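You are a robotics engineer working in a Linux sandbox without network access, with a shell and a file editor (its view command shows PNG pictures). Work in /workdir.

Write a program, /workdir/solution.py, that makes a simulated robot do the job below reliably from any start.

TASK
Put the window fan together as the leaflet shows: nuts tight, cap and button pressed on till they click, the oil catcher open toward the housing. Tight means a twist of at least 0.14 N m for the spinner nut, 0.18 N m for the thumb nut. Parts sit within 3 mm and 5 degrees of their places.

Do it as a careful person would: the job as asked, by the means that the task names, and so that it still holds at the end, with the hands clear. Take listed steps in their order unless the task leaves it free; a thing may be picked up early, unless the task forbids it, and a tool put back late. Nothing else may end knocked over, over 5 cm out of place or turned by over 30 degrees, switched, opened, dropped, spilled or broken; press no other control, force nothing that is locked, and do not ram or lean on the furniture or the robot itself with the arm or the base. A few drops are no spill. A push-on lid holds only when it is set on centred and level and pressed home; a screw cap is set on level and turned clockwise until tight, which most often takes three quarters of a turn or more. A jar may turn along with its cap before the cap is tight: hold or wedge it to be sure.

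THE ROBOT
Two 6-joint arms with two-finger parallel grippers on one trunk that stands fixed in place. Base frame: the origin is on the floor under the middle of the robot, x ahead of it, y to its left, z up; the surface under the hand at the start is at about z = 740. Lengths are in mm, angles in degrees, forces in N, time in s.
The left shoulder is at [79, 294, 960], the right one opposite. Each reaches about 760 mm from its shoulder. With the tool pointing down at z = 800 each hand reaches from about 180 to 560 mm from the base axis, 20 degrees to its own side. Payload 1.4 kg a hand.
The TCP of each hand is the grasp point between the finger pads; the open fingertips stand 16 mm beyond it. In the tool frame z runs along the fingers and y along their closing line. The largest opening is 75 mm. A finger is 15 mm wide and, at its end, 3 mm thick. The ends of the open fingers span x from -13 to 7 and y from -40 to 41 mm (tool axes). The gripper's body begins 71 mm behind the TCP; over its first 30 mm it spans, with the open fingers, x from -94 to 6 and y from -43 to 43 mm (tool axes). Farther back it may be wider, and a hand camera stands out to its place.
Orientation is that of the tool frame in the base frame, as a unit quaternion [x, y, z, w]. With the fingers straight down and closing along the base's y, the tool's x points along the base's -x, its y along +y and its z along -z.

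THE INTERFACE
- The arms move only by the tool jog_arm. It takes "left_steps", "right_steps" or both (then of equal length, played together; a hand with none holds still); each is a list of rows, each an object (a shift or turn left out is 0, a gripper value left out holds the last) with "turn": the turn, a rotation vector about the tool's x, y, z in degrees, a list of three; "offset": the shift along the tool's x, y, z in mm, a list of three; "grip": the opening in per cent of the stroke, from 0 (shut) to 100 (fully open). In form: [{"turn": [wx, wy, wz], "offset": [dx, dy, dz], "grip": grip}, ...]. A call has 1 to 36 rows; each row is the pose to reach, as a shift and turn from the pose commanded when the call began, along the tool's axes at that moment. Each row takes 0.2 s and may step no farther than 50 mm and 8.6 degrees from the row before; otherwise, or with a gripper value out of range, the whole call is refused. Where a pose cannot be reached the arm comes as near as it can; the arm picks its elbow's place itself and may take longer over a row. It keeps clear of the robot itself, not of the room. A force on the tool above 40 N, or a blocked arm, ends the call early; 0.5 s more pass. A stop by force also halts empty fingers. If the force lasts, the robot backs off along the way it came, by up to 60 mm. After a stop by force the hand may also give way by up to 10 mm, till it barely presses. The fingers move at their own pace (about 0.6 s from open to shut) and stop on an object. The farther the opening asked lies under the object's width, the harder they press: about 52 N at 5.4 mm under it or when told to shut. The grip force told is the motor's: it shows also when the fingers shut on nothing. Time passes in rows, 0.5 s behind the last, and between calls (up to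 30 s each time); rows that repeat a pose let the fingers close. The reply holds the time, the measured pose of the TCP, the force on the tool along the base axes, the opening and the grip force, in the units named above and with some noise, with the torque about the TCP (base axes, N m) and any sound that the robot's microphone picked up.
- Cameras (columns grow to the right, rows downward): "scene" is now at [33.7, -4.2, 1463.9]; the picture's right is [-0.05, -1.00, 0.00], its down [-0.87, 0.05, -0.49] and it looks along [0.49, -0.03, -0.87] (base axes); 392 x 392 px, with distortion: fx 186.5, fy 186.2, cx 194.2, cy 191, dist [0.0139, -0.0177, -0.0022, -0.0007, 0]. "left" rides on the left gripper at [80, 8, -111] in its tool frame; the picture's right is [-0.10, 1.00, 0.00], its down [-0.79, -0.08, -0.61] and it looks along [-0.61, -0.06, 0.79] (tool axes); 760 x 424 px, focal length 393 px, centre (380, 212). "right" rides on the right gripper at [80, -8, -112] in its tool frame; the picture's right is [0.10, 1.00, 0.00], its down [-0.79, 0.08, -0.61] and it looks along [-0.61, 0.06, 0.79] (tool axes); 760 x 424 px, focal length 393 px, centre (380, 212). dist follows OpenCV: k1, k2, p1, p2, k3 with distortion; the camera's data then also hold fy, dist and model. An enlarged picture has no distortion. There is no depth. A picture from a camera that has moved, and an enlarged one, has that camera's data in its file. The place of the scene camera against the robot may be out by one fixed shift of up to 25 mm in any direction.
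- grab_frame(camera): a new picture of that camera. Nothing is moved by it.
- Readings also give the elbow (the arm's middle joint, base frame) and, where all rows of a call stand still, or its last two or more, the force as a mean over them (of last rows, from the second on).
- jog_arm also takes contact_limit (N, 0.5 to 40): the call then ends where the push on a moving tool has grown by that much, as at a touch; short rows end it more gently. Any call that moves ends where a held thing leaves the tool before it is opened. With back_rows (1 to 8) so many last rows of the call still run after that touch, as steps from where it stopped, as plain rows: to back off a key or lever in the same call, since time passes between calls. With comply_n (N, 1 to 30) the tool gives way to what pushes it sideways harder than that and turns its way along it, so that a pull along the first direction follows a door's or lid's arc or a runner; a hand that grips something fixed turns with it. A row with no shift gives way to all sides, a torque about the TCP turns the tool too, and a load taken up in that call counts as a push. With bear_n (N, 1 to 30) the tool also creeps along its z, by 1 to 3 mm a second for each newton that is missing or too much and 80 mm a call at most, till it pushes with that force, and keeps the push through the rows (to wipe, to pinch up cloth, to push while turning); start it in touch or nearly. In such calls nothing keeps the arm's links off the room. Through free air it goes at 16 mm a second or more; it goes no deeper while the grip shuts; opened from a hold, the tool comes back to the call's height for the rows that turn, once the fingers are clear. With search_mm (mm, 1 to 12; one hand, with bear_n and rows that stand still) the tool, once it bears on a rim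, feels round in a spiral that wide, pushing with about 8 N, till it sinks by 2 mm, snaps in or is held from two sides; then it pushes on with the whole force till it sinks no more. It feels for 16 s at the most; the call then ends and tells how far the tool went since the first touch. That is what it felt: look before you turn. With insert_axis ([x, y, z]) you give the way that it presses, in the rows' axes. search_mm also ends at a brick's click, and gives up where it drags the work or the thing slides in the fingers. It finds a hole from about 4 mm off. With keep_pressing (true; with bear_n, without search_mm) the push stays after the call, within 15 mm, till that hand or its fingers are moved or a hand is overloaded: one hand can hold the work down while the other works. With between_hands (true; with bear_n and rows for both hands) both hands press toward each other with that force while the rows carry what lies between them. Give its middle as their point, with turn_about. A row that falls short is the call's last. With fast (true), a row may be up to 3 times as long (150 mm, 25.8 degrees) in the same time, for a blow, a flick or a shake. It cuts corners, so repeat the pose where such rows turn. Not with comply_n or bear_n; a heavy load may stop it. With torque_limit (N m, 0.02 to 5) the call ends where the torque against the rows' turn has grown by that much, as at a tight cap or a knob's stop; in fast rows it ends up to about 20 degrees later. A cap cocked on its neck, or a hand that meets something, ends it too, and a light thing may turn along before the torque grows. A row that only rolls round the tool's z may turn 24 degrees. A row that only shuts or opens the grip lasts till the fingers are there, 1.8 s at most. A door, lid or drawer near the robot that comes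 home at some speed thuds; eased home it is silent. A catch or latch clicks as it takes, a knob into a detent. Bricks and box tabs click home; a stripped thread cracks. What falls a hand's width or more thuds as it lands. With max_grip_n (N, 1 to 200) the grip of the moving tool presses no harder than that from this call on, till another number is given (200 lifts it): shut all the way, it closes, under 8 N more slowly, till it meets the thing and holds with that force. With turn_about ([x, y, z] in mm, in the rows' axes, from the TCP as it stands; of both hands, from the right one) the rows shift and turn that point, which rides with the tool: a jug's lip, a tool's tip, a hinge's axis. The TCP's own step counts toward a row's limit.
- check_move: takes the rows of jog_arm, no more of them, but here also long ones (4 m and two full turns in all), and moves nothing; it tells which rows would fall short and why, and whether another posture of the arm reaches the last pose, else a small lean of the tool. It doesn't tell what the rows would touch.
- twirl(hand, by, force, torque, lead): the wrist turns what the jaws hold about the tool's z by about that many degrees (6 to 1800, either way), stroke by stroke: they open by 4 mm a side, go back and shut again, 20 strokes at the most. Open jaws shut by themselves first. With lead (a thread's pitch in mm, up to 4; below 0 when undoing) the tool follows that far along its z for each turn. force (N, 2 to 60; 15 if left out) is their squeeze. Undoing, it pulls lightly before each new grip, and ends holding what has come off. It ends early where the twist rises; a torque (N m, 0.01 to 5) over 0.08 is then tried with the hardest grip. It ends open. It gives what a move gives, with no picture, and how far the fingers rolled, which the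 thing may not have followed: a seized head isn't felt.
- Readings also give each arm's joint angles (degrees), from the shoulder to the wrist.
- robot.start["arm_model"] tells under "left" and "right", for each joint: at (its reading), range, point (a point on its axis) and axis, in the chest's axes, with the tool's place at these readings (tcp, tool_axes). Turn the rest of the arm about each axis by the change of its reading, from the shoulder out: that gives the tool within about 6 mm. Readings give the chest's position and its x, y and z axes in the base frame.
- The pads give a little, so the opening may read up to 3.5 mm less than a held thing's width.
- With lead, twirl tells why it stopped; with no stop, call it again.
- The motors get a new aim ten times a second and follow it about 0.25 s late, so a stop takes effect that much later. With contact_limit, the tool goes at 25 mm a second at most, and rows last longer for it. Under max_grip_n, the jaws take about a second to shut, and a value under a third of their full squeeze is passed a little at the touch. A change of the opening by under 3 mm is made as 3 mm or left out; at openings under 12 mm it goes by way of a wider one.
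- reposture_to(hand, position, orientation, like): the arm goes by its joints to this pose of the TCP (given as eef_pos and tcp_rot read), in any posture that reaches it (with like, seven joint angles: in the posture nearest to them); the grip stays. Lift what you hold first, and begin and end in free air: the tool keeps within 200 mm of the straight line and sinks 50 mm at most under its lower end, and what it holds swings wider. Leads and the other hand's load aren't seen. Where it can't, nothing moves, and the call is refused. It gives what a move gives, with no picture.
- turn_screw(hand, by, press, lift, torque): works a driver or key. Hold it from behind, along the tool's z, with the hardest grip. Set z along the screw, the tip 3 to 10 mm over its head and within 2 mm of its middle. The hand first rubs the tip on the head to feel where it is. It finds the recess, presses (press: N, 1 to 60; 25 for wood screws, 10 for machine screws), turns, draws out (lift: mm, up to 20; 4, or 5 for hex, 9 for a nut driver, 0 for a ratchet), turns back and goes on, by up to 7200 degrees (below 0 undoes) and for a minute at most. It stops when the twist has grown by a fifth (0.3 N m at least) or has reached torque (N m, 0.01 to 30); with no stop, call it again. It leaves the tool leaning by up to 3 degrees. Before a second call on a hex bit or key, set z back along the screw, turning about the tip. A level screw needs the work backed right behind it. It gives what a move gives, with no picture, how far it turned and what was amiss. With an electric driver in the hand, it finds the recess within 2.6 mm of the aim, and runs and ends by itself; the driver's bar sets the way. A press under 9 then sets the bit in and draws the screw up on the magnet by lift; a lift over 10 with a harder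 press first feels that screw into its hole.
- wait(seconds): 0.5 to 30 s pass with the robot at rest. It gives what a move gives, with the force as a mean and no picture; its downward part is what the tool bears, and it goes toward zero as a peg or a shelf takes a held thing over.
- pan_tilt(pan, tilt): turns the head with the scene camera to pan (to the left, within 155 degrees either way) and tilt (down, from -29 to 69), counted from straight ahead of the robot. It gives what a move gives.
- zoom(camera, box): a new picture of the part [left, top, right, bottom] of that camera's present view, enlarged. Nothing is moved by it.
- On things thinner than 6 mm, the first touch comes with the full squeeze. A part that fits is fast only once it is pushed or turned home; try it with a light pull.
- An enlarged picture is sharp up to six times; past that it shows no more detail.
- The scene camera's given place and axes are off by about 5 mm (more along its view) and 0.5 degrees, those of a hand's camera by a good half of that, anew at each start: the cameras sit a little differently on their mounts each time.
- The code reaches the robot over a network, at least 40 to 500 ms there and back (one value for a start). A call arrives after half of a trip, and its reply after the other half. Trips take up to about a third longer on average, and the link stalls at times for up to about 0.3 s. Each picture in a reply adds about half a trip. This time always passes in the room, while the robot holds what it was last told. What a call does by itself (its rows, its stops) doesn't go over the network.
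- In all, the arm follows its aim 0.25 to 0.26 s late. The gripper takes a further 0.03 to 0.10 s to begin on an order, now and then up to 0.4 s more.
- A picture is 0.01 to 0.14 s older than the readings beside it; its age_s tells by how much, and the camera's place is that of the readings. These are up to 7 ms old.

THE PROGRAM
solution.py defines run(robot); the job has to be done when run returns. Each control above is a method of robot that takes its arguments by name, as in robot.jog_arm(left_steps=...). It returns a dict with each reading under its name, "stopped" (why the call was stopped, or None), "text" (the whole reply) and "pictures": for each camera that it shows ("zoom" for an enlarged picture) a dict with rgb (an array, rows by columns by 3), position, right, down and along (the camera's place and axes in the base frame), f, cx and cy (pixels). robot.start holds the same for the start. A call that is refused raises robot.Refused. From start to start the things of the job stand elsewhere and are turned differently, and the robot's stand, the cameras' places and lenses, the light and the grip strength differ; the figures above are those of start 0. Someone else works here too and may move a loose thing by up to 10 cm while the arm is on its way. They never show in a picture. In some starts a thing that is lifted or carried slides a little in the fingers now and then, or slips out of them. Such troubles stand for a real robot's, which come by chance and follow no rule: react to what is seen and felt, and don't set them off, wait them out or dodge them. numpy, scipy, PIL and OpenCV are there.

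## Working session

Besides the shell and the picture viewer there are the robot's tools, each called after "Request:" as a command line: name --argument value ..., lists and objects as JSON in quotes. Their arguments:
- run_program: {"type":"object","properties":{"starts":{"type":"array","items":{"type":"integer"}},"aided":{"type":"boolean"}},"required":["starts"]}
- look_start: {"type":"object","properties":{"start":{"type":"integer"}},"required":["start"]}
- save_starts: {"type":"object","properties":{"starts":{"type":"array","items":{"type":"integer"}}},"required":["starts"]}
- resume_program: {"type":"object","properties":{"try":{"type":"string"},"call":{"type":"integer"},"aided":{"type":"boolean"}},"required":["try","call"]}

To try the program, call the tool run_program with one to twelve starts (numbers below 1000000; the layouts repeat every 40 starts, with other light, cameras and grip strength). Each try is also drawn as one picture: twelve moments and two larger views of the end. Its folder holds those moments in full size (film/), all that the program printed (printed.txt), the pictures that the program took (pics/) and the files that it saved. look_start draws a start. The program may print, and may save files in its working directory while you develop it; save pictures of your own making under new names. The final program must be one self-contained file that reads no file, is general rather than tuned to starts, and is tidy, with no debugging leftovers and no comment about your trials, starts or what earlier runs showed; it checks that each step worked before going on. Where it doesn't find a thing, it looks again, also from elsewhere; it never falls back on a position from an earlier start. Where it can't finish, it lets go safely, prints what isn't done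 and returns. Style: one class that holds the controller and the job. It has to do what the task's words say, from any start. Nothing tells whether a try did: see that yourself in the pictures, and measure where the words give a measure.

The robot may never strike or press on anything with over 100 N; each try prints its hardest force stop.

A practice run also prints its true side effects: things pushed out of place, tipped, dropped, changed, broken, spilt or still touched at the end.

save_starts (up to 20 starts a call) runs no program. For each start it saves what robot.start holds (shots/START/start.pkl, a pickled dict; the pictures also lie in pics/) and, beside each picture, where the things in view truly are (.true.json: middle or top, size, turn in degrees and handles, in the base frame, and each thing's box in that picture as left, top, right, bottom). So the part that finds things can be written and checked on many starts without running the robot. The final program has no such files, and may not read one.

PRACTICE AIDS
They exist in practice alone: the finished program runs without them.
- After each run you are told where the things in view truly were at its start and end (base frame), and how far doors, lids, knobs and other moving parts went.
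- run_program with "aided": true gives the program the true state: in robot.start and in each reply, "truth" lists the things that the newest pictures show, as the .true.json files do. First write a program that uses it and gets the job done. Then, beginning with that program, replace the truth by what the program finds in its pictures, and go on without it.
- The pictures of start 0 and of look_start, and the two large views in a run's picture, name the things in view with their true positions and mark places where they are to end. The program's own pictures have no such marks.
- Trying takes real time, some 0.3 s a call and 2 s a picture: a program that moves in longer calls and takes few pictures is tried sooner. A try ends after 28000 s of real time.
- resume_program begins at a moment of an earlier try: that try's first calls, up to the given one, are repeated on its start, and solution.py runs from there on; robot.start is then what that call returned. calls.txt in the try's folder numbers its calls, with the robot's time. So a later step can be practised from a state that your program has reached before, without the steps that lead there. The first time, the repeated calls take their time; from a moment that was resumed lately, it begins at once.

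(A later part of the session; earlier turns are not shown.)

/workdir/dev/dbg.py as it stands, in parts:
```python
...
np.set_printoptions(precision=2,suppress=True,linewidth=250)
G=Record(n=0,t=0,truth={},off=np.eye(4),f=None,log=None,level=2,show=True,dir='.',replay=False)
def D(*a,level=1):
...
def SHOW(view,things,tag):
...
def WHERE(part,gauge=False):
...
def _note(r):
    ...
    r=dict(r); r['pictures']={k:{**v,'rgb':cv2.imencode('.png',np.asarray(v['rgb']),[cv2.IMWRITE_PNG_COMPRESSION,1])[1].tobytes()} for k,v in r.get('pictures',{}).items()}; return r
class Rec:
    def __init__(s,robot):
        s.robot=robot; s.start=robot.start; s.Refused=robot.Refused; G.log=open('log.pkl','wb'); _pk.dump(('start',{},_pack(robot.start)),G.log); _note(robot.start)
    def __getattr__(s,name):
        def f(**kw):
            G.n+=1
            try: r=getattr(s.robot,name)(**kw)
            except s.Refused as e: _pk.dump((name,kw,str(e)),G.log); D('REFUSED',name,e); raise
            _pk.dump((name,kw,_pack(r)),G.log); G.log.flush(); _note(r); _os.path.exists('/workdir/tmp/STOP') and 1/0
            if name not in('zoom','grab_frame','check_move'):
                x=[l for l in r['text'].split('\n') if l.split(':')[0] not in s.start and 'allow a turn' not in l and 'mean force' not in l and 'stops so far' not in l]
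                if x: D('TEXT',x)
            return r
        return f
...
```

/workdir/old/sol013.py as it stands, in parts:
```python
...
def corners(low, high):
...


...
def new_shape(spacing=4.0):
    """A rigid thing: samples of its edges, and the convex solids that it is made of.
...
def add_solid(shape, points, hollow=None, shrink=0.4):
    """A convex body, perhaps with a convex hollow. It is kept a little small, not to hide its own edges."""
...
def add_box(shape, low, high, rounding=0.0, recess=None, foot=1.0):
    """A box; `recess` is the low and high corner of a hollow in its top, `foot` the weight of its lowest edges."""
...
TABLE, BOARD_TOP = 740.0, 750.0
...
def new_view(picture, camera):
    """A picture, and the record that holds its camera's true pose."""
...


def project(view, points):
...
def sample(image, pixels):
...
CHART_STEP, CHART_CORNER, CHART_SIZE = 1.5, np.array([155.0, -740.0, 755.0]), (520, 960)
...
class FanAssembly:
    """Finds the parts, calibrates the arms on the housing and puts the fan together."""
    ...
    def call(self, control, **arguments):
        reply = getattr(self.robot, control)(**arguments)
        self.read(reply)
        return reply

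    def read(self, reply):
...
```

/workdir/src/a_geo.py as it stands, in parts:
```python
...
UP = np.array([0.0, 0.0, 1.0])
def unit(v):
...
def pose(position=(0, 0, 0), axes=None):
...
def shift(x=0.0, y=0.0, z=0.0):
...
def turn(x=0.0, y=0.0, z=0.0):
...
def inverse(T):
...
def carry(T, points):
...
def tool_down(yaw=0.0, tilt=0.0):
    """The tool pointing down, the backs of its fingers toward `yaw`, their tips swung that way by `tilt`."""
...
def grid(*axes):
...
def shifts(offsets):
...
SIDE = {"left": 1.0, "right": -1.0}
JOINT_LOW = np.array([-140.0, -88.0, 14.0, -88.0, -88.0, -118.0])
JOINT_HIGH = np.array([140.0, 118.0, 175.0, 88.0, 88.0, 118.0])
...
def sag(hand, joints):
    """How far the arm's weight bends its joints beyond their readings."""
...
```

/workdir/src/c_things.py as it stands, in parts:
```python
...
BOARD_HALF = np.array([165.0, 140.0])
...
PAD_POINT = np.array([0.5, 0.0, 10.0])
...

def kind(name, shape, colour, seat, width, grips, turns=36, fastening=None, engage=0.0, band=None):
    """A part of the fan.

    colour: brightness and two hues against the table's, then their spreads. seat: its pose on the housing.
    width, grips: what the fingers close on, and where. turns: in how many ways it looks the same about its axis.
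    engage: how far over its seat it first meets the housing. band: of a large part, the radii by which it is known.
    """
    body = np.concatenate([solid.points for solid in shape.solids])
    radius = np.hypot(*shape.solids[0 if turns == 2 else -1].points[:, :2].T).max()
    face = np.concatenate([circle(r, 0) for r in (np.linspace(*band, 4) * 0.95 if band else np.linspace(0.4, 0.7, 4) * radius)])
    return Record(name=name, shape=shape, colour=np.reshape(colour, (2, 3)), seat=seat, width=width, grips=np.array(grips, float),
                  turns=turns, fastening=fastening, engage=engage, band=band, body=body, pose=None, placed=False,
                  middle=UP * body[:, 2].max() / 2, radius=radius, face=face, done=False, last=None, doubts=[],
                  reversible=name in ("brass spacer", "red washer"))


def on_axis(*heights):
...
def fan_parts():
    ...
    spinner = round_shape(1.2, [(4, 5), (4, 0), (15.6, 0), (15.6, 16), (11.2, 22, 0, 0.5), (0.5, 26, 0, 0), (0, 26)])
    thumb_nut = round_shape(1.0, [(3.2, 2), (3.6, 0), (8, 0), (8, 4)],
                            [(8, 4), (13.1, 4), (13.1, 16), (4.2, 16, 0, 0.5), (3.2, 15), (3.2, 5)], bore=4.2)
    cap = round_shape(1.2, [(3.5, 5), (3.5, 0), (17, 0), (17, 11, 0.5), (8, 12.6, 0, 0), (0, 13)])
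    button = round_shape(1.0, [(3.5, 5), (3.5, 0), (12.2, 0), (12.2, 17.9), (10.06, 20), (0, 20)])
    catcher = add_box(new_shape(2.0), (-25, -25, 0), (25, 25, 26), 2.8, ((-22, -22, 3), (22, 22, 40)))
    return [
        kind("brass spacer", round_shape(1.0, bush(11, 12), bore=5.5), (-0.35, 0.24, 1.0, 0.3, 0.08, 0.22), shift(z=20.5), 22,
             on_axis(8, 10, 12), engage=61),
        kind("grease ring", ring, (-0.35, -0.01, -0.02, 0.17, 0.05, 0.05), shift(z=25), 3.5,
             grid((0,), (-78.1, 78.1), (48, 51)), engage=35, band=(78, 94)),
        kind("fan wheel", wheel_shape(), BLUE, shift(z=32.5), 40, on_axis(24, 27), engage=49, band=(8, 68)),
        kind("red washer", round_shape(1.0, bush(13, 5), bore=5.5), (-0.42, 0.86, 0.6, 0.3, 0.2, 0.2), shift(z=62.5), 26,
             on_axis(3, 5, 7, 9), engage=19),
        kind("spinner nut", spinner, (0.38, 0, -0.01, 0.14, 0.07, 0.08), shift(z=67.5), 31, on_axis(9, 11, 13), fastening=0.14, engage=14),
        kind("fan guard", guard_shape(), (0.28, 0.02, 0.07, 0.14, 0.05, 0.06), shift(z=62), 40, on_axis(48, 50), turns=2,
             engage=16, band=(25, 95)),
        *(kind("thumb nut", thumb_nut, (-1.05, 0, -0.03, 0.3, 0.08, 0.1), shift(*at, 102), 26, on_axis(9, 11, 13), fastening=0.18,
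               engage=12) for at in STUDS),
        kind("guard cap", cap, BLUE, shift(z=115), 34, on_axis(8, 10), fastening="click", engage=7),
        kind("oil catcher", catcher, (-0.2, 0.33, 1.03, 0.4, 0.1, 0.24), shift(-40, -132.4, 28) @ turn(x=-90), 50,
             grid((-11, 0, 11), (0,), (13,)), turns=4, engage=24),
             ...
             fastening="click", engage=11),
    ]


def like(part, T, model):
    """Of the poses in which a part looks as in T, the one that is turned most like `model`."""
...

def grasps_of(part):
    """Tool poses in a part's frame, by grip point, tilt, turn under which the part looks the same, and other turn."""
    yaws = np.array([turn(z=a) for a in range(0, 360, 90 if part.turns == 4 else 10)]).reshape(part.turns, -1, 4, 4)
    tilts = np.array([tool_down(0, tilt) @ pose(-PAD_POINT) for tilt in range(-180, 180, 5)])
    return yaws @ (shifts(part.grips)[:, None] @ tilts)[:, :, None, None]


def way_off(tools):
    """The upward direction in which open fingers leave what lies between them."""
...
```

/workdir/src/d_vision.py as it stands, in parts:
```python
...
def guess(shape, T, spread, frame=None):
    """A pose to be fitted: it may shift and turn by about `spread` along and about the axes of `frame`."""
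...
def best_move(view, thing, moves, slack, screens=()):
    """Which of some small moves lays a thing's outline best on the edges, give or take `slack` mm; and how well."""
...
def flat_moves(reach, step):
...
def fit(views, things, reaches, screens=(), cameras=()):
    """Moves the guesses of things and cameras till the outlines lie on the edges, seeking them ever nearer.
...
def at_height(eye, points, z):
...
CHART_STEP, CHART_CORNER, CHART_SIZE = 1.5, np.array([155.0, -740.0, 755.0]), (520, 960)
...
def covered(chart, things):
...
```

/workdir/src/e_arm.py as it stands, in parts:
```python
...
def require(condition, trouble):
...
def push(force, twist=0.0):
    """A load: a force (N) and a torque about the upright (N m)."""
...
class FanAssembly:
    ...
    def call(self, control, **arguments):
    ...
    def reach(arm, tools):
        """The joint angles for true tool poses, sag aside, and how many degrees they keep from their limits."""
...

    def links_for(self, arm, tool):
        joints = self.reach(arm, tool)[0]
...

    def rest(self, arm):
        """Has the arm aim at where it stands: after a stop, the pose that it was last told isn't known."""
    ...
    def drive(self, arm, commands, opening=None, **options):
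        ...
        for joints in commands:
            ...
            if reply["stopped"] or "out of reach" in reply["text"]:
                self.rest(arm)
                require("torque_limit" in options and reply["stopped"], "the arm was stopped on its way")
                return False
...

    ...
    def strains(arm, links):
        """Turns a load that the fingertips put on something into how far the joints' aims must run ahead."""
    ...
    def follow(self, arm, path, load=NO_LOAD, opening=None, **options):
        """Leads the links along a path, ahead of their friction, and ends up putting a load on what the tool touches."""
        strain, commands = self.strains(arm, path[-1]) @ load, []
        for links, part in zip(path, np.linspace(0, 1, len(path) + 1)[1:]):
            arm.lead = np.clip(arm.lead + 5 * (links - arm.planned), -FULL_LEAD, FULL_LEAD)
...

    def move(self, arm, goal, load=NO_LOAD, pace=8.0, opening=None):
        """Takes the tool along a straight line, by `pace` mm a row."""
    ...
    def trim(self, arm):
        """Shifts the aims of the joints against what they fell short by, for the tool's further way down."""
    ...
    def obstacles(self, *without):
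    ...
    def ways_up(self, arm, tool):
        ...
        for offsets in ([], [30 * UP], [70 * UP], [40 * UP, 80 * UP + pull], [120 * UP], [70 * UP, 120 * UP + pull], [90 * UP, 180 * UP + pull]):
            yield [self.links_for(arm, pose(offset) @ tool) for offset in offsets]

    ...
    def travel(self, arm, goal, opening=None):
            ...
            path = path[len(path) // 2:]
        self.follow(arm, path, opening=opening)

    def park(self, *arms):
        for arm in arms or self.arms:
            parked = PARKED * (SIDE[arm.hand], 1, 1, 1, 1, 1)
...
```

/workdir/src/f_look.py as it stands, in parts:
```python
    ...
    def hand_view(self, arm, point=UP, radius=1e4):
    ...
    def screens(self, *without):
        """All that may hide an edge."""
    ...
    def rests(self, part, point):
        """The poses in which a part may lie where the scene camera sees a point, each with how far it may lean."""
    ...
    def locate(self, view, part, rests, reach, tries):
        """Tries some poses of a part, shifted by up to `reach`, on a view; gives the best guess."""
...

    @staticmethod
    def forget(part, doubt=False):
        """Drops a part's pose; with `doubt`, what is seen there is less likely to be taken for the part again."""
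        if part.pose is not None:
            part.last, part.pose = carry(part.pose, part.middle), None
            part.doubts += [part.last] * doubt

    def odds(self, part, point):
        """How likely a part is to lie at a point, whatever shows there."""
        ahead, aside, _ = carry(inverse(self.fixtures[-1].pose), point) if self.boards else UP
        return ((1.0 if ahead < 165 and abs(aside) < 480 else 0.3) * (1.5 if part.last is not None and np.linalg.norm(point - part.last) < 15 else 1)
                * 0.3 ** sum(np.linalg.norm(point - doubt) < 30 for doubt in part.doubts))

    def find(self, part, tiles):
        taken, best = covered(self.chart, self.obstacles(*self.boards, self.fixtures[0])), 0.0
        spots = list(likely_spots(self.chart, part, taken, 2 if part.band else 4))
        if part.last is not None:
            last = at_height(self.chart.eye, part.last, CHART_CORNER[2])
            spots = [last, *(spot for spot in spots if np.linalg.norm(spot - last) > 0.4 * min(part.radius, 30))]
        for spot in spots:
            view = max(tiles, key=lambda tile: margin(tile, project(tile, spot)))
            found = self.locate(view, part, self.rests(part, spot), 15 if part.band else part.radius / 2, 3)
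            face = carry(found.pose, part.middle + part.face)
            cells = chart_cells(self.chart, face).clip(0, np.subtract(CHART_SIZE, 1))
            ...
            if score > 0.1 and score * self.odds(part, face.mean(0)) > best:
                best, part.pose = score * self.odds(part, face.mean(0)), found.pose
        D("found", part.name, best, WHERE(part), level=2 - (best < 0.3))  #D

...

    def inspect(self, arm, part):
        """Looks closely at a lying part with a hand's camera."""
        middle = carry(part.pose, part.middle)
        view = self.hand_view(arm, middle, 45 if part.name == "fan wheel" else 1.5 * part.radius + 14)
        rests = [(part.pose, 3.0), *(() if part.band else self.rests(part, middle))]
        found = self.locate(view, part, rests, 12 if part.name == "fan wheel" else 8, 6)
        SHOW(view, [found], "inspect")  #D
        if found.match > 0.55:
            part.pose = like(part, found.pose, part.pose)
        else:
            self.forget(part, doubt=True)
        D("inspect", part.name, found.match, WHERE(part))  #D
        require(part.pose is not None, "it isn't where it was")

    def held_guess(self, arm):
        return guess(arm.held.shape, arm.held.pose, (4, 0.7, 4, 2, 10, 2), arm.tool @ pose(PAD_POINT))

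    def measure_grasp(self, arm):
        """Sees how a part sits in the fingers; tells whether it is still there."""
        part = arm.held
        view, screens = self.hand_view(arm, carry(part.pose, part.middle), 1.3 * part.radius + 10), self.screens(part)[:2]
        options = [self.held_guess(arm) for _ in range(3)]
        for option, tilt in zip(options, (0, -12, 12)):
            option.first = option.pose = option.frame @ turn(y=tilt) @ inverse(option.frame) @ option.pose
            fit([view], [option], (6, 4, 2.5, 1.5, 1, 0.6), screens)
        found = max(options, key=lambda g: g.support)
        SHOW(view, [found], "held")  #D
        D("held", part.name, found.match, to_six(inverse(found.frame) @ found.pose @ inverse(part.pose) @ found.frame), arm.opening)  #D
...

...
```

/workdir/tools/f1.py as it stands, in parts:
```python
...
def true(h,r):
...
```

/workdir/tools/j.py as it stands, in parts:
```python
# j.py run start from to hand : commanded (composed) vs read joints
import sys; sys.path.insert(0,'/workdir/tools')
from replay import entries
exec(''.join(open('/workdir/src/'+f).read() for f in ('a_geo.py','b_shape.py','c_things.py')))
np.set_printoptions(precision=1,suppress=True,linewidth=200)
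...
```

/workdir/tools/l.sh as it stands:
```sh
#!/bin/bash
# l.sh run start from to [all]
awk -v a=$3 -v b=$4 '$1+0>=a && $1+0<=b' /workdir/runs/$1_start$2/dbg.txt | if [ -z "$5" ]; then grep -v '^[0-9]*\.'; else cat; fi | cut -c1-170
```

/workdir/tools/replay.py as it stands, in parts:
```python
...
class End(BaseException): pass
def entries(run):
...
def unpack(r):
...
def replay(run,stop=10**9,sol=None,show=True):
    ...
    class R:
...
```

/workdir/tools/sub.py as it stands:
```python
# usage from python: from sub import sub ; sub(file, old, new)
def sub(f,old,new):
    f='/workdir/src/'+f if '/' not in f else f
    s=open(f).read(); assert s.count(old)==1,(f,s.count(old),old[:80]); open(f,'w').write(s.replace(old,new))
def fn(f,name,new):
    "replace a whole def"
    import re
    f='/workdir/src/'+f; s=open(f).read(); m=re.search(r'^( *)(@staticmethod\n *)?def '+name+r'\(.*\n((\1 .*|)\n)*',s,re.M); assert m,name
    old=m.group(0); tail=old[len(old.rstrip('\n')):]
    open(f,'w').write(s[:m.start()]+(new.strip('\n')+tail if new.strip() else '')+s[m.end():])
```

Request:
run_program --starts '[2]' --aided true

```text
start 2: the program ran to its end; ended at 100 s after 66 calls; force stops 0; side effects: none; picture: runs/015_start2/film.png
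truly, at the start (base frame, mm): window fan housing middle [550.0, 39.0, 799.0], turned -87.0 degrees; brass spacer middle [518.0, 224.0, 756.0], turned -169.0 degrees; grease ring middle [638.0, 456.0, 776.0], turned -172.0 degrees; fan wheel middle [376.0, 306.0, 762.0], turned 110.0 degrees; red washer middle [674.0, 235.0, 760.0], turned -90.0 degrees; fan guard middle [618.0, -357.0, 780.0], turned 133.0 degrees; oil catcher middle [476.0, 481.0, 775.0], turned -20.0 degrees; spinner nut middle [493.0, -117.0, 763.0], turned -136.0 degrees; thumb nut middle [390.0, -125.0, 752.0], turned -80.0 degrees; thumb nut middle [345.0, -186.0, 748.0], turned -69.0 degrees; guard cap middle [392.0, -243.0, 754.0], turned 69.0 degrees; speed button middle [370.0, -368.0, 750.0], turned 129.0 degrees; red lacquer tray middle [434.0, -685.0, 749.0], turned -90.0 degrees; fan guard board middle [564.0, -230.0, 745.0], turned -90.0 degrees; fan wheel board middle [564.0, 340.0, 751.0], turned -90.0 degrees
truly, at the end (base frame, mm): window fan housing middle [550.0, 37.0, 799.0], turned -87.0 degrees; brass spacer middle [518.0, 224.0, 756.0], turned -169.0 degrees; grease ring middle [638.0, 456.0, 776.0], turned -172.0 degrees; fan wheel middle [376.0, 306.0, 762.0], turned 110.0 degrees; red washer middle [674.0, 235.0, 760.0], turned -90.0 degrees; fan guard middle [618.0, -357.0, 780.0], turned 133.0 degrees; oil catcher middle [476.0, 481.0, 775.0], turned -20.0 degrees; spinner nut middle [493.0, -117.0, 763.0], turned -136.0 degrees; thumb nut middle [390.0, -125.0, 752.0], turned -80.0 degrees; thumb nut middle [345.0, -186.0, 748.0], turned -69.0 degrees; guard cap middle [392.0, -243.0, 754.0], turned 69.0 degrees; speed button middle [370.0, -368.0, 750.0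], turned 129.0 degrees; fan guard board middle [564.0, -230.0, 745.0], turned -90.0 degrees; leaflet middle [825.0, 55.0, 873.0], turned -90.0 degrees; fan wheel board middle [564.0, 340.0, 751.0], turned -90.0 degrees
```

```bash
cd /workdir && cat runs/015_start2/dbg.txt | tail -n +5 | cut -c1-170
```

```text
21 at22 [42. 75. 21. 70. 19. -85.] 0.47 [0.1 -7.2 -5.6] [-1.4 0.4 1. ] d [-0.2 0.4 -0.8 0.8 -0.4 0.7]
23 fast [26. 44. 63. 56. -11. -59.] 0.84 [5.8 2.8 4.4] [0.4 -0.3 0.4] d [-0. 0.9 1.9 -0.2 0.3 -0.7]
24 again [26. 44. 63. 56. -11. -59.] 0.86 [-0.2 -0.2 -2.7] [0. 0.5 0.4] d [-0. 0.9 1.9 -0.2 0.3 -0.7]
26 still [26. 44. 63. 56. -11. -59.] 0.86 [1.7 0.6 -0.6] [0.1 0.3 0.3] d [-0. 0.9 1.7 -0.4 0.3 -0.6]
29 dwell [26. 45. 62. 56. -11. -59.] 0.84 [1.2 0.4 -0.6] [0.2 0.1 0.4] d [0.3 1.1 1. -0.4 0.4 -0.3]
32 cut [39. 66. 32. 65. 14. -80.] 0.85 [15. 11.4 12.4] [1.2 -1.3 0.3] d [0.2 -1.3 2.2 -1.3 0.5 -0.3]
34 cut [35. 61. 42. 62. 6. -73.] 0.86 [2.3 0.1 -2.2] [0.1 0.4 0.3] d [0.1 1.2 2.3 -0.8 0.3 -0.6]
36 cut [31. 53. 50. 60. -2. -66.] 0.86 [1.5 -0.1 -1.1] [0.3 0.2 0.4] d [0.3 1.2 -0.4 0.1 0.7 -0.5]
38 cut [26. 44. 61. 57. -11. -59.] 0.84 [0.4 -0. -1.3] [0.1 0.3 0.4] d [0.1 1. -0.4 0.6 0.3 -0.6]
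41 at30 [42. 70. 28. 66. 19. -85.] 0.79 [4.5 2.5 0.5] [0.1 0.1 0.3] d [-0.1 -0.5 -1.3 0.6 -0.4 0.8]
43 fast [26. 44. 61. 57. -11. -59.] 0.83 [0.4 -0.1 -0.9] [0.1 0.3 0.4] d [0.2 0.8 0.1 0.2 0.4 -0.6]
44 again [26. 44. 61. 57. -11. -59.] 0.84 [0.4 -0.1 -1. ] [0.1 0.3 0.4] d [0.2 0.8 0.1 0.2 0.4 -0.6]
46 still [26. 44. 61. 57. -11. -59.] 0.83 [0.5 -0. -0.6] [0.1 0.3 0.4] d [0.2 0.8 -0. 0.3 0.4 -0.6]
49 dwell [26. 44. 61. 57. -11. -59.] 0.83 [0.5 -0.1 -1.1] [0.1 0.3 0.4] d [0.3 1. -0.2 0. 0.5 -0.2]
52 cut [39. 66. 36. 63. 14. -80.] 0.82 [3.2 1.7 -0.8] [0.1 0.2 0.4] d [0.2 1.9 0.1 -0.1 0.3 -0.5]
54 cut [35. 58. 45. 60. 6. -73.] 0.90 [1.8 -0. -1.6] [0.2 0.2 0.4] d [0.3 1. 0.6 -0.7 0.3 -0.6]
56 cut [31. 52. 53. 59. -3. -66.] 0.90 [1.2 0. -1.4] [0.3 0.2 0.4] d [0.3 1.2 -0.4 0.4 0.5 -0.2]
58 cut [26. 44. 61. 57. -11. -59.] 0.83 [0.7 -0.1 -1.1] [0.2 0.3 0.4] d [0.3 1. -0.2 0.2 0.6 -0.2]
61 at40 [42. 64. 40. 60. 19. -85.] 0.81 [2.4 0.4 -0.2] [0.2 0.1 0.4] d [-0.2 -0.9 0.5 -0.2 -0.6 0.6]
63 fast [26. 45. 61. 57. -11. -59.] 0.83 [0.3 -0.1 -1.1] [0.1 0.2 0.5] d [0.3 1.1 -0.6 0.4 0.4 -0.5]
64 again [26. 45. 61. 57. -11. -59.] 0.84 [0.3 -0.1 -1.1] [0.1 0.2 0.5] d [0.3 1.1 -0.6 0.4 0.4 -0.5]
66 still [26. 45. 61. 57. -11. -59.] 0.83 [0.4 -0.3 -1.1] [0.1 0.2 0.5] d [0.2 1.1 -0.5 0.4 0.4 -0.6]
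```

```bash
cd /workdir
cat tools/dry.py; python - <<'EOF'
import sys; sys.path.insert(0,'/workdir/tools')
from sub import *
sub('a_geo.py','-88.0, 14.0, -88.0','-88.0, 22.0, -88.0')
fn('e_arm.py','links_for','''
    def links_for(self, arm, tool, elbow=28):
        """The links' angles for a tool pose or, with the elbow bent as much as asked, for the nearest one short of it."""
        joints = self.reach(arm, tool)[0]
        links = joints - sag(arm.hand, joints)
        links += max(0, elbow - links[2]) * np.array([0, -0.5, 1, -0.5, 0, 0])
        return np.clip(links, JOINT_LOW + 1 - arm.errors[:6].clip(max=0), JOINT_HIGH - 1 - arm.errors[:6].clip(0))
''')
sub('e_arm.py','''                self.rest(arm)
                require("torque_limit"''','''                for each in self.arms:
                    self.rest(each)
                require("torque_limit"''')
sub('e_arm.py','''        strain, commands = self.strains(arm, path[-1]) @ load, []
''','''        strain, commands = self.strains(arm, path[-1]) @ (load + push(UP * (arm.held.weight if arm.held else 0))), []
''')
fn('e_arm.py','settle','''
    def settle(self, arm, goal, across, upright, points=PAD_POINT):
        """Takes the tool to a pose in free air, till some points that ride on it are no farther off than so many mm."""
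        for _ in range(5):
            miss = carry(arm.tool, points) - carry(goal, points)
            if np.linalg.norm(miss / (across, across, upright), axis=-1).max() < 1:
                return
            self.move(arm, goal, pace=5)
            self.trim(arm)
            D("  settle", (carry(arm.tool, PAD_POINT) - carry(goal, PAD_POINT)).round(1), arm.planned - arm.links, level=2)  #D
        require(np.linalg.norm(carry(arm.tool, PAD_POINT) - carry(goal, PAD_POINT)) < upright + 6, "the hand doesn't get to its place")
''')
sub('e_arm.py','yield [self.links_for(arm, pose(offset) @ tool) for offset in offsets]','yield [self.links_for(arm, pose(offset) @ tool, 31 if offset[2] < 75 else 45) for offset in offsets]')
sub('e_arm.py','''        self.follow(arm, path, opening=opening)
''','''        self.follow(arm, path, opening=opening)
        if path[:, 2].min() < 36:
            self.call("wait", seconds=1.5)  # a stretched arm sways
''')
EOF
```

```text
# planner dry run on the true layouts
exec(open('/workdir/dev/lib.py').read())
exec(compile(''.join(open(f).read() for f in sorted(glob.glob('/workdir/src/[e-y]*.py'))),'cls','exec')); exec(open('/workdir/dev/dbg.py').read()); G.f=sys.stdout; G.dir='tmp'
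def setup(st,hx=355):
    L=pickle.load(open(f'runs/008_start{st}/log.pkl','rb')); tr=[l for l in L if l[0]=='grab_frame'][0][2]['truth']
    s=FanAssembly(Record(start=L[3][2])); used=[]
    for p in s.parts:
        t=[t for t in tr if t['name']==p.name and not any(t is u for u in used)][0]; used.append(t)
        p.pose=pose(t['centre'])@turn(z=t['yaw'])@turn(x=(90-t['tilt']) if p.turns==4 else t['tilt'] if t['tilt']>80 else 0)@pose(-p.middle)
    w=s.parts[3].pose[:3,3]; bs=add_box(new_shape(6.0),(*-BOARD_HALF,0),(*BOARD_HALF,10),1.0)
    s.boards=[Record(shape=bs,pose=shift(w[0]-110,w[1]+105-k,740)) for k in (0,570)]
    s.housing.pose=shift(z=5)@truepose(tr[0]); s.housing.pose[:2,3]=hx,w[1]-180
    s.chart=Record(hues=np.zeros(CHART_SIZE+(3,)),eye=np.array([34,0,1464.]))
    return s
if __name__=='__main__':
  for st in map(int,sys.argv[2:]):
    s=setup(st,float(sys.argv[1])); print('==',st,s.housing.pose[:2,3]); G.f=open('/dev/null','w')
    for p in s.parts:
        t0=time.time(); rec=[]; D=lambda *a,**k:rec.append(a); pl=s.plan(p); a=rec[0]
        print(f"{p.name.split()[-1][:4]} {a[2]:.0f}({a[6]:.0f},{a[8]:.0f}){'' if a[9] else 'R'}"+(f" {rec[1][1][0]}{rec[1][3]}" if pl else '')+(f' {time.time()-t0:.0f}s' if time.time()-t0>2 else ''),end=' | ')
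    print()
```

```bash
cd /workdir && python - <<'EOF'
import json,glob,numpy as np
for s in range(20):
    f=glob.glob(f'shots/{s}/**/*scene.true.json',recursive=True)[0]; t=json.load(open(f)); t=t if isinstance(t,list) else t.get('things',t)
    c=[x for x in t if x['name']=='oil catcher'][0]; bs=[x for x in t if 'board' in x['name']]
    b=min(bs,key=lambda b:abs(b['centre'][1]-c['centre'][1]))
    print(s,c['centre'],c['size'],c['yaw'],c['tilt'],'rel board',np.subtract(c['centre'],b['centre'])[:2])
EOF
```

```text
0 [353.0, 356.0, 753.0] [50.0, 26.0, 50.0] -93.0 90 rel board [-211.  116.]
1 [484.0, 318.0, 775.0] [50.0, 26.0, 50.0] -35.0 0 rel board [-94. 696.]
2 [476.0, 481.0, 775.0] [50.0, 26.0, 50.0] -20.0 0 rel board [-88. 141.]
3 [515.0, 179.0, 775.0] [50.0, 26.0, 50.0] 99.0 0 rel board [-48. -58.]
4 [365.0, 222.0, 765.0] [50.0, 26.0, 50.0] 63.0 0 rel board [-199.  -68.]
5 [414.0, 265.0, 775.0] [50.0, 26.0, 50.0] 45.0 0 rel board [-150.  125.]
6 [494.0, 391.0, 775.0] [50.0, 26.0, 50.0] -89.0 0 rel board [-66.  84.]
7 [365.0, 56.0, 765.0] [50.0, 26.0, 50.0] -167.0 0 rel board [-199. -134.]Traceback (most recent call last):
  File "<stdin>", line 5, in <module>
ValueError: min() iterable argument is empty
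```

```bash
cd /workdir && python - <<'EOF'
import pickle,numpy as np
for s in range(20):
    L=pickle.load(open(f'runs/008_start{s}/log.pkl','rb')); t=[l for l in L if l[0]=='grab_frame'][0][2]['truth']
    c=[x for x in t if x['name']=='oil catcher'][0]; w=[x for x in t if x['name']=='red washer'][0]['centre']
    print(s,c['centre'],c['yaw'],c['tilt'],'rel board',np.subtract(c['centre'],w)[:2]+(110,-105))
EOF
```

```text
0 [353.0, 356.0, 753.0] -93.0 90 rel board [-211.  116.]
1 [484.0, 318.0, 775.0] -35.0 0 rel board [-86. 124.]
2 [476.0, 481.0, 775.0] -20.0 0 rel board [-88. 141.]Traceback (most recent call last):
  File "<stdin>", line 3, in <module>
FileNotFoundError: [Errno 2] No such file or directory: 'runs/008_start3/log.pkl'
```

```bash
cd /workdir && grep -c 'elbow=28' src/e_arm.py; ls -d runs/008_* | tr '\n' ' '; python - <<'EOF'
import json,glob,numpy as np
print()
for s in range(20):
    t=[]
    for f in glob.glob(f'shots/{s}/**/*.true.json',recursive=True):
        x=json.load(open(f)); t+=x if isinstance(x,list) else x.get('things')
    c=[x for x in t if x['name']=='oil catcher'][0]; w=[x for x in t if x['name']=='red washer']
    if c['tilt']>3 or not w: print(s,c['centre'],c['yaw'],c['tilt'],'rel board',w and np.subtract(c['centre'],w[0]['centre'])[:2]+(110,-105), len({x['name'] for x in t}))
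EOF
```

```text
1
runs/008_start0 runs/008_start1 runs/008_start10 runs/008_start13 runs/008_start15 runs/008_start17 runs/008_start19 runs/008_start2 runs/008_start5 runs/008_start7 runs/008_start8 runs/008_start9 
0 [353.0, 356.0, 753.0] -93.0 90 rel board [-211.  116.] 13
6 [494.0, 391.0, 775.0] -89.0 0 rel board [] 13
9 [354.0, 204.0, 753.0] -75.0 90 rel board [-210.   64.] 13
12 [438.0, 330.0, 775.0] -25.0 0 rel board [] 11
13 [497.0, 374.0, 753.0] -9.0 90 rel board [-67. 184.] 13
17 [447.0, 401.0, 771.0] 47.0 15 rel board [-117.  158.] 14
```

```bash
cd /workdir && python - <<'EOF'
import sys; sys.path.insert(0,'/workdir/tools')
from sub import *
# ---- things
sub('c_things.py','turns=36, fastening=None, engage=0.0, band=None):','turns=36, fastening=None, engage=0.0, band=None, weight=0.1):')
sub('c_things.py','''engage=engage, band=band, body=body, pose=None, placed=False,''','''engage=engage, band=band, weight=weight, body=body, pose=None, placed=False,''')
sub('c_things.py','on_axis(8, 10, 12), engage=61)','on_axis(8, 10, 12), engage=61, weight=0.35)')
sub('c_things.py','band=(78, 94))','band=(78, 94), weight=0.9)')
sub('c_things.py','band=(8, 68))','band=(8, 68), weight=0.6)')
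sub('c_things.py','band=(25, 95))','band=(25, 95), weight=1.2)')
sub('c_things.py','on_axis(3, 5, 7, 9)','on_axis(6, 8)')
sub('c_things.py','shift(-40, -132.4, 28)','shift(-40, -132.4, 30)')
fn('c_things.py','grasps_of','''
def grasps_of(part):
    """Tool poses in a part's frame, by grip point, tilt, turn under which the part sits the same, and other turn."""
    yaws = np.array([turn(z=a) for a in range(0, 360, 10)])
    yaws = yaws[None, ::9] if part.turns == 4 else yaws.reshape(part.turns, -1, 4, 4)
    tilts = np.array([tool_down(0, tilt) @ pose(-PAD_POINT) for tilt in range(-180, 180, 5)])
    return yaws @ (shifts(part.grips)[:, None] @ tilts)[:, :, None, None]
''')
# ---- looking
fn('f_look.py','forget','''
    @staticmethod
    def forget(part, doubt=False):
        """Drops a part's pose; with `doubt`, what is seen there is less likely to be taken for the part again."""
        if part.pose is not None:
            part.last, part.pose = part.pose @ pose(part.middle), None
            part.doubts += [part.last[:3, 3]] * doubt
''')
fn('f_look.py','odds','''
    def odds(self, part, point):
        """How likely a part is to lie at a point, whatever shows there."""
        ahead, aside, _ = carry(inverse(self.fixtures[-1].pose), point) if self.boards else UP
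        stayed = part.last is not None and np.linalg.norm(point - part.last[:3, 3]) < 15
        doubts = sum(np.linalg.norm(point - doubt) < 30 for doubt in part.doubts) + (ahead > 165 or abs(aside) > 480)
        return (1.5 if stayed else 1.0) * 0.3 ** doubts

    def right_way_round(self, part, T):
        """Which side of a square part is its top: the upper one or, if it has toppled off a board, the outer one."""
        if part.last is not None and np.linalg.norm(carry(T, part.middle) - part.last[:3, 3]) < 25:
            return like(part, T, part.last)
        places = [carry(inverse(board.home), T[:3, 3])[:2] for board in self.boards]
        outward = min((place - place.clip(-BOARD_HALF, BOARD_HALF) for place in places), key=np.linalg.norm)
        return max((T @ turn(z=a) for a in range(0, 360, 90)), key=lambda option: -option[:3, 1] @ np.r_[unit(outward), 3])
''')
sub('f_look.py','last = at_height(self.chart.eye, part.last, CHART_CORNER[2])','last = at_height(self.chart.eye, part.last[:3, 3], CHART_CORNER[2])')
sub('f_look.py','''        taken, best = covered(self.chart, self.obstacles(*self.boards, self.fixtures[0])), 0.0
''','''        taken, best, T = covered(self.chart, self.obstacles(*self.boards, self.fixtures[0])), 0.0, None
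''')
sub('f_look.py','''                best, part.pose = score * self.odds(part, face.mean(0)), found.pose
''','''                best, T = score * self.odds(part, face.mean(0)), found.pose
        part.pose = self.right_way_round(part, T) if best and part.turns == 4 else T
''')
fn('f_look.py','inspect','''
    def inspect(self, arm, part):
        """Looks closely at a lying part with a hand's camera, and a little wider if it doesn't show."""
        middle = carry(part.pose, part.middle)
        for reach in (8, 24):
            view = self.hand_view(arm, middle, reach + (37 if part.name == "fan wheel" else 1.5 * part.radius + 6))
            if part.band:
                found = self.locate(view, part, [(move @ part.pose, 3.0) for move in flat_moves(reach, reach)], reach / 2, 9)
            else:
                found = self.locate(view, part, [(part.pose, 3.0), *self.rests(part, middle)], reach, 6)
            free = guess(part.shape, found.pose, (5, 5, 5, 10, 10, 10), pose(carry(found.pose, part.middle)))
            fit([view], [free], (3, 2, 2, 1.3, 1.1 * (1.5 if part.band else 1)), self.screens(part))
            D("  free", found.support, free.support, free.step.round(1), level=2)  #D
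            found = free if free.support > 1.08 * found.support else found
            SHOW(view, [found], "inspect")  #D
            if found.match > 0.6:
                part.pose = like(part, found.pose, part.pose)
                D("inspect", part.name, found.match, WHERE(part))  #D
                return
            D("MISS", part.name, found.match)  #D
        self.forget(part, doubt=True)
        raise RuntimeError("it isn't where it was")
''')
sub('f_look.py','''        options = [self.held_guess(arm) for _ in range(3)]
        for option, tilt in zip(options, (0, -12, 12)):
            option.first = option.pose = option.frame @ turn(y=tilt) @ inverse(option.frame) @ option.pose
            fit([view], [option], (6, 4, 2.5, 1.5, 1, 0.6), screens)
        found = max(options, key=lambda g: g.support)
''','''        slides, options = shifts(grid(range(-9, 10), (0,), range(-9, 10)) @ arm.tool[:3, :3].T), [self.held_guess(arm) for _ in range(6)]
        for option, tilt in zip(options, (0, -12, 12, -26, 26)):
            option.pose = option.frame @ turn(y=tilt) @ inverse(option.frame) @ option.pose
            option.first = option.pose = best_move(view, option, slides, 0.7, screens)[0] @ option.pose
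        for option in options:
            fit([view], [option], (4, 2.5, 1.5, 1, 0.6), screens)
        found = max(options, key=lambda g: g.support)
''')
EOF
grep -n "guard" runs/013_start2/dbg.txt runs/013_start15/dbg.txt | grep -E 'inspect|held' | cut -c1-190 | head -20; grep -n "washer" runs/013_start1/dbg.txt runs/013_start5/dbg.txt runs/013_start8/dbg.txt | grep -E 'inspect|held' | cut -c1-190 | head -30
```

```text
runs/013_start2/dbg.txt:585:633 inspect fan guard 0.53 NONE
runs/013_start2/dbg.txt:614:649 inspect fan guard 0.57 [ 611. -367. 779.6] tilt 1 dir 29 yaw 133.3 | err [-4.6 -6.3 -0.4] tilt 0 yaw 133.0
runs/013_start2/dbg.txt:622:664 inspect fan guard 0.50 NONE
runs/013_start2/dbg.txt:652:680 inspect fan guard 0.57 [ 607.3 -365.1 780.4] tilt 2 dir 47 yaw 134.3 | err [-3.3 -7.5 0.4] tilt 0 yaw 133.0
runs/013_start2/dbg.txt:668:703 inspect fan guard 0.34 NONE
runs/013_start15/dbg.txt:452:491 inspect fan guard 0.81 [ 711.7 -472. 779.1] tilt 5 dir -45 yaw 92.8 | err [0.7 1.4 0.1] tilt 6 yaw -87.0
runs/013_start15/dbg.txt:460:506 inspect fan guard 0.81 [ 712.5 -472.5 779.1] tilt 5 dir -44 yaw 93.0 | err [ 0.5 -0.1 0.1] tilt 6 yaw -87.0
runs/013_start15/dbg.txt:470:523 inspect fan guard 0.86 [ 710.2 -472.2 779.3] tilt 5 dir -45 yaw 92.8 | err [1.3 0.2 0.3] tilt 6 yaw -87.0
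runs/013_start15/dbg.txt:479:539 inspect fan guard 0.82 [ 709.3 -470.8 779. ] tilt 5 dir -44 yaw 92.5 | err [ 0.3 -0.4 0. ] tilt 6 yaw -88.0
runs/013_start15/dbg.txt:487:554 inspect fan guard 0.83 [ 708.4 -472.1 778.8] tilt 5 dir -44 yaw 92.4 | err [ 0.5 -1.7 -0.2] tilt 6 yaw -88.0
runs/013_start15/dbg.txt:498:572 inspect fan guard 0.81 [ 707.3 -471.1 779.2] tilt 5 dir -45 yaw 93.1 | err [ 1.3 -0.7 0.2] tilt 6 yaw -87.0
runs/013_start1/dbg.txt:294:276 inspect red washer 0.97 [676.8 84.8 761.4] tilt 0 dir -164 yaw -0.0 | err [ 3.2 -1.1 1.4] tilt 0 yaw -89.0
runs/013_start1/dbg.txt:301:284 held red washer 0.45 [-2.04 0. 1.1 0.33 17.51 -0.52] 24.00
runs/013_start1/dbg.txt:306:295 inspect red washer 0.49 NONE
runs/013_start1/dbg.txt:343:313 inspect red washer 0.56 [673.3 84.9 763.3] tilt 92 dir 180 yaw 177.7 | err [-0.3 0.9 1.3] tilt 16 yaw -96.0
runs/013_start1/dbg.txt:347:315 inspect red washer 0.53 NONE
runs/013_start1/dbg.txt:383:333 inspect red washer 0.59 [668.3 88.9 771.2] tilt 91 dir -4 yaw 96.4 | err [-5.3 4.9 9.2] tilt 16 yaw -96.0
runs/013_start1/dbg.txt:387:335 inspect red washer 0.46 NONE
runs/013_start1/dbg.txt:424:353 inspect red washer 0.53 NONE
runs/013_start1/dbg.txt:460:371 inspect red washer 0.56 [675.6 84.4 763.1] tilt 87 dir 177 yaw 46.3 | err [2. 0.5 1.1] tilt 16 yaw -96.0
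runs/013_start1/dbg.txt:464:373 inspect red washer 0.55 NONE
runs/013_start5/dbg.txt:283:263 inspect red washer 0.99 [662.6 41.3 756.4] tilt 1 dir -33 yaw 0.0 | err [-0.3 1.4 -3.6] tilt 0 yaw -90.0
runs/013_start5/dbg.txt:328:289 inspect red washer 0.66 [653.7 51.3 760.1] tilt 95 dir -17 yaw 86.5 | err [-0.3 0.4 3.1] tilt 20 yaw -88.0
runs/013_start5/dbg.txt:332:291 inspect red washer 0.52 NONE
runs/013_start5/dbg.txt:369:307 inspect red washer 0.99 [655.1 50.8 756.5] tilt 19 dir 139 yaw 1.5 | err [ 1.2 -0.1 -0.5] tilt 20 yaw -88.0
runs/013_start5/dbg.txt:373:309 inspect red washer 0.99 [654.4 49.4 756.2] tilt 20 dir 139 yaw 1.7 | err [ 0.4 -1.5 -0.8] tilt 20 yaw -88.0
runs/013_start5/dbg.txt:379:316 held red washer 0.92 [-0.29 -0.2 0.82 -0.37 0.54 0.17] 24.10
runs/013_start8/dbg.txt:564:444 inspect red washer 0.96 [763.6 160.2 760.7] tilt 0 dir -147 yaw 0.0 | err [ 2.3 -0.6 0.7] tilt 0 yaw -90.0
runs/013_start8/dbg.txt:647:493 inspect red washer 0.98 [760.5 161.2 760.8] tilt 0 dir -86 yaw 0.0 | err [2.2 1.5 0.8] tilt 0 yaw -90.0
runs/013_start8/dbg.txt:653:500 held red washer 0.93 [1.06 -0.07 -0.86 -0.07 0.11 0.11] 24.00
runs/013_start8/dbg.txt:748:550 inspect red washer 0.24 NONE
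```

```bash
cd /workdir && python - <<'EOF'
s=open('dev/dbg.py').read()
s=s.replace('class Rec:','''def SNAP(s):
    arms=[{**{k:v for k,v in vars(a).items() if k!='sightings'},'held':[k for k,p in enumerate(s.parts) if p is a.held]} for a in s.arms]
    return dict(n=G.n,arms=arms,parts=[(p.pose,p.placed) for p in s.parts],housing=s.housing.pose,boards=[(b.pose,b.home) for b in s.boards],scene=s.scene and s.scene.pose,fixtures=[f.pose for f in s.fixtures],off=G.off,truth=G.truth)
class Rec:''')
s=s.replace("s.robot=robot; s.start","s.t0=_time.time(); s.snap=open('snap.pkl','wb'); s.robot=robot; s.start")
s=s.replace("            G.n+=1\n","""            G.n+=1
            if hasattr(G,'s') and (name!='jog_arm' or G.n%5==0): _pk.dump(SNAP(G.s),s.snap); s.snap.flush()
            if G.n>G.cap: raise KeyError('call cap')
""")
s=s.replace("replay=False)","replay=False,cap=1350)")
open('dev/dbg.py','w').write(s)
EOF
cat > tmp/snap013.py <<'EOF'
import sys,pickle; sys.path.insert(0,'/workdir/tools')
import replay as R, re
st,stop=sys.argv[1],int(sys.argv[2])
d=open('/workdir/dev/dbg.py').read(); snap=d[d.index('def SNAP'):d.index('class Rec')]
src=open('/workdir/old/sol013.py').read().replace("        reply = getattr(self.robot, control)(**arguments)\n","        G.n+=1; _pk.dump(SNAP(self),SF); SF.flush(); G.n-=1\n        reply = getattr(self.robot, control)(**arguments)\n")+snap+f"SF=open('/workdir/runs/013_start{st}/snap.pkl','wb')\n"
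open(f'/workdir/tmp/s{st}.py','w').write(src); R.replay(f'/workdir/runs/013_start{st}',stop,f'/workdir/tmp/s{st}.py',False)
EOF
cat > tools/bench.py <<'EOF'
# from bench import * ; s=load('013',2,633) -> controller in the state just before call n; picture calls give the logged pictures from n on
import sys,glob,pickle,time; sys.path.insert(0,'/workdir/tools')
from replay import entries,unpack
exec(compile(''.join(open(f).read() for f in sorted(glob.glob('/workdir/src/*.py')))+open('/workdir/dev/dbg.py').read(),'all','exec'))
G.f=sys.stdout; G.dir='/workdir/tmp'
def snaps(d):
    with open(d+'/snap.pkl','rb') as f:
        while True:
            try: yield pickle.load(f)
            except (EOFError,pickle.UnpicklingError): return
def load(run,st,n):
    d=glob.glob(f'/workdir/runs/{run}_start{st}')[0]; q=[x for x in snaps(d) if x['n']<=n][-1]; pics=[]; over=None
    for k,(name,kw,r) in enumerate(entries(d)):
        if k==0: start=unpack(r)
        elif k<n and name=='grab_frame' and kw['camera']=='scene': over=r
        elif k>=n:
            if name not in('zoom','grab_frame'): break
            pics.append(unpack(r))
    def pic(**kw):
        r=pics.pop(0) if len(pics)>1 else pics[0]; _note(r); p=list(r['pictures'].values())[0]
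        return {**r,'pictures':{k:p for k in('zoom','left','right','scene')}}
    s=FanAssembly(Record(start=start,zoom=pic,grab_frame=pic)); G.n,G.off,G.truth=n,q['off'],q['truth']
    for p,(T,pl) in zip(s.parts,q['parts']): p.pose,p.placed=T,pl
    for a,v in zip(s.arms,q['arms']): vars(a).update(v); a.held=s.parts[v['held'][0]] if v['held'] else None
    shape=add_box(new_shape(6.0),(*-BOARD_HALF,0),(*BOARD_HALF,10),1.0)
    s.housing.pose=q['housing']; s.boards=[Record(shape=shape,pose=T,home=h,middle=UP) for T,h in q['boards']]; s.scene=guess(None,q['scene'],[1]*6)
    s.fixtures[0].pose=q['fixtures'][0]
    for T in q['fixtures'][1:]: s.fixtures.append(Record(shape=add_solid(new_shape(),corners((175,-225,0),(315,225,330))),pose=T))
    s.overview=new_view(unpack(over)['pictures']['scene'],s.scene)
    s.overview.table=np.median(sample(s.overview.rgb,project(s.overview,grid(range(220,330,10),range(-450,450,10),(TABLE,)))[None])[0],0)
    s.chart=Record(hues=np.zeros(CHART_SIZE+(3,)),eye=np.array([34,0,1464.])); s.P={p.name.split()[-1]:p for p in s.parts}
    s.arm=min(s.arms,key=lambda a:abs(a.links[0])+(a.links[1]<0)*100)
    return s
EOF
(python tmp/snap013.py 2 705; python tmp/snap013.py 5 320) > tmp/r1.txt 2>&1 &
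(sleep 3; python tmp/snap013.py 1 375;  python tmp/snap013.py 8 200; python tmp/snap013.py 7 1100) > tmp/r2.txt 2>&1 &
sleep 1; tools/l.sh 013 7 285 345 all | cut -c1-120 | head -40
```

```text
289  seat using 0.83 217 [-1.9 0.1 0.7 0.1] part 0.84 [0.6 -0.3 0.7 0.7 0.3 -0. ]
289  gap [-0. -0.1 10.8] 1.01 T[0,0,8]/0/45
289 stroke right 21 0.01
293  seat using 0.93 183 [-0.5 -0.5 -0.9 -0.1] part 0.85 [-0.9 -1.6 -1. -0.5 0.1 0. ]
293  gap [-0.1 -0.7 9.4] 0.72 T[0,0,8]/0/45
298.   spin 100 True 0.08 0.08 4.67 T[0,0,8]/0/-54
299.   spin 200 True 0.04 0.04 4.30 T[0,0,8]/0/-154
305.   spin 300 True 0.01 0.01 4.29 T[1,-1,8]/0/107
306.   spin 400 True 0.02 0.02 3.62 T[1,0,8]/0/8
312.   spin 500 True 0.03 0.05 3.09 T[1,-1,6]/0/-92
313.   spin 600 True 0.04 0.04 2.74 T[1,0,6]/0/167
319.   spin 700 True 0.03 0.05 2.31 T[1,-1,6]/0/68
320.   spin 800 True 0.06 0.06 1.82 T[1,-1,6]/0/-31
326.   spin 900 True 0.07 0.07 1.88 T[0,-1,6]/0/-130
327.   spin 1000 True 0.00 0.00 1.34 T[1,-1,4]/0/131
333.   spin 1100 True 0.03 0.03 0.99 T[0,-1,4]/0/31
334.   spin 1200 True 0.08 0.08 0.40 T[0,-1,4]/0/-70
340.   spin 1300 True 0.05 0.09 0.80 T[0,-1,4]/0/-169
341.   spin 1400 True 0.05 0.05 0.11 T[0,-1,4]/0/91
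```

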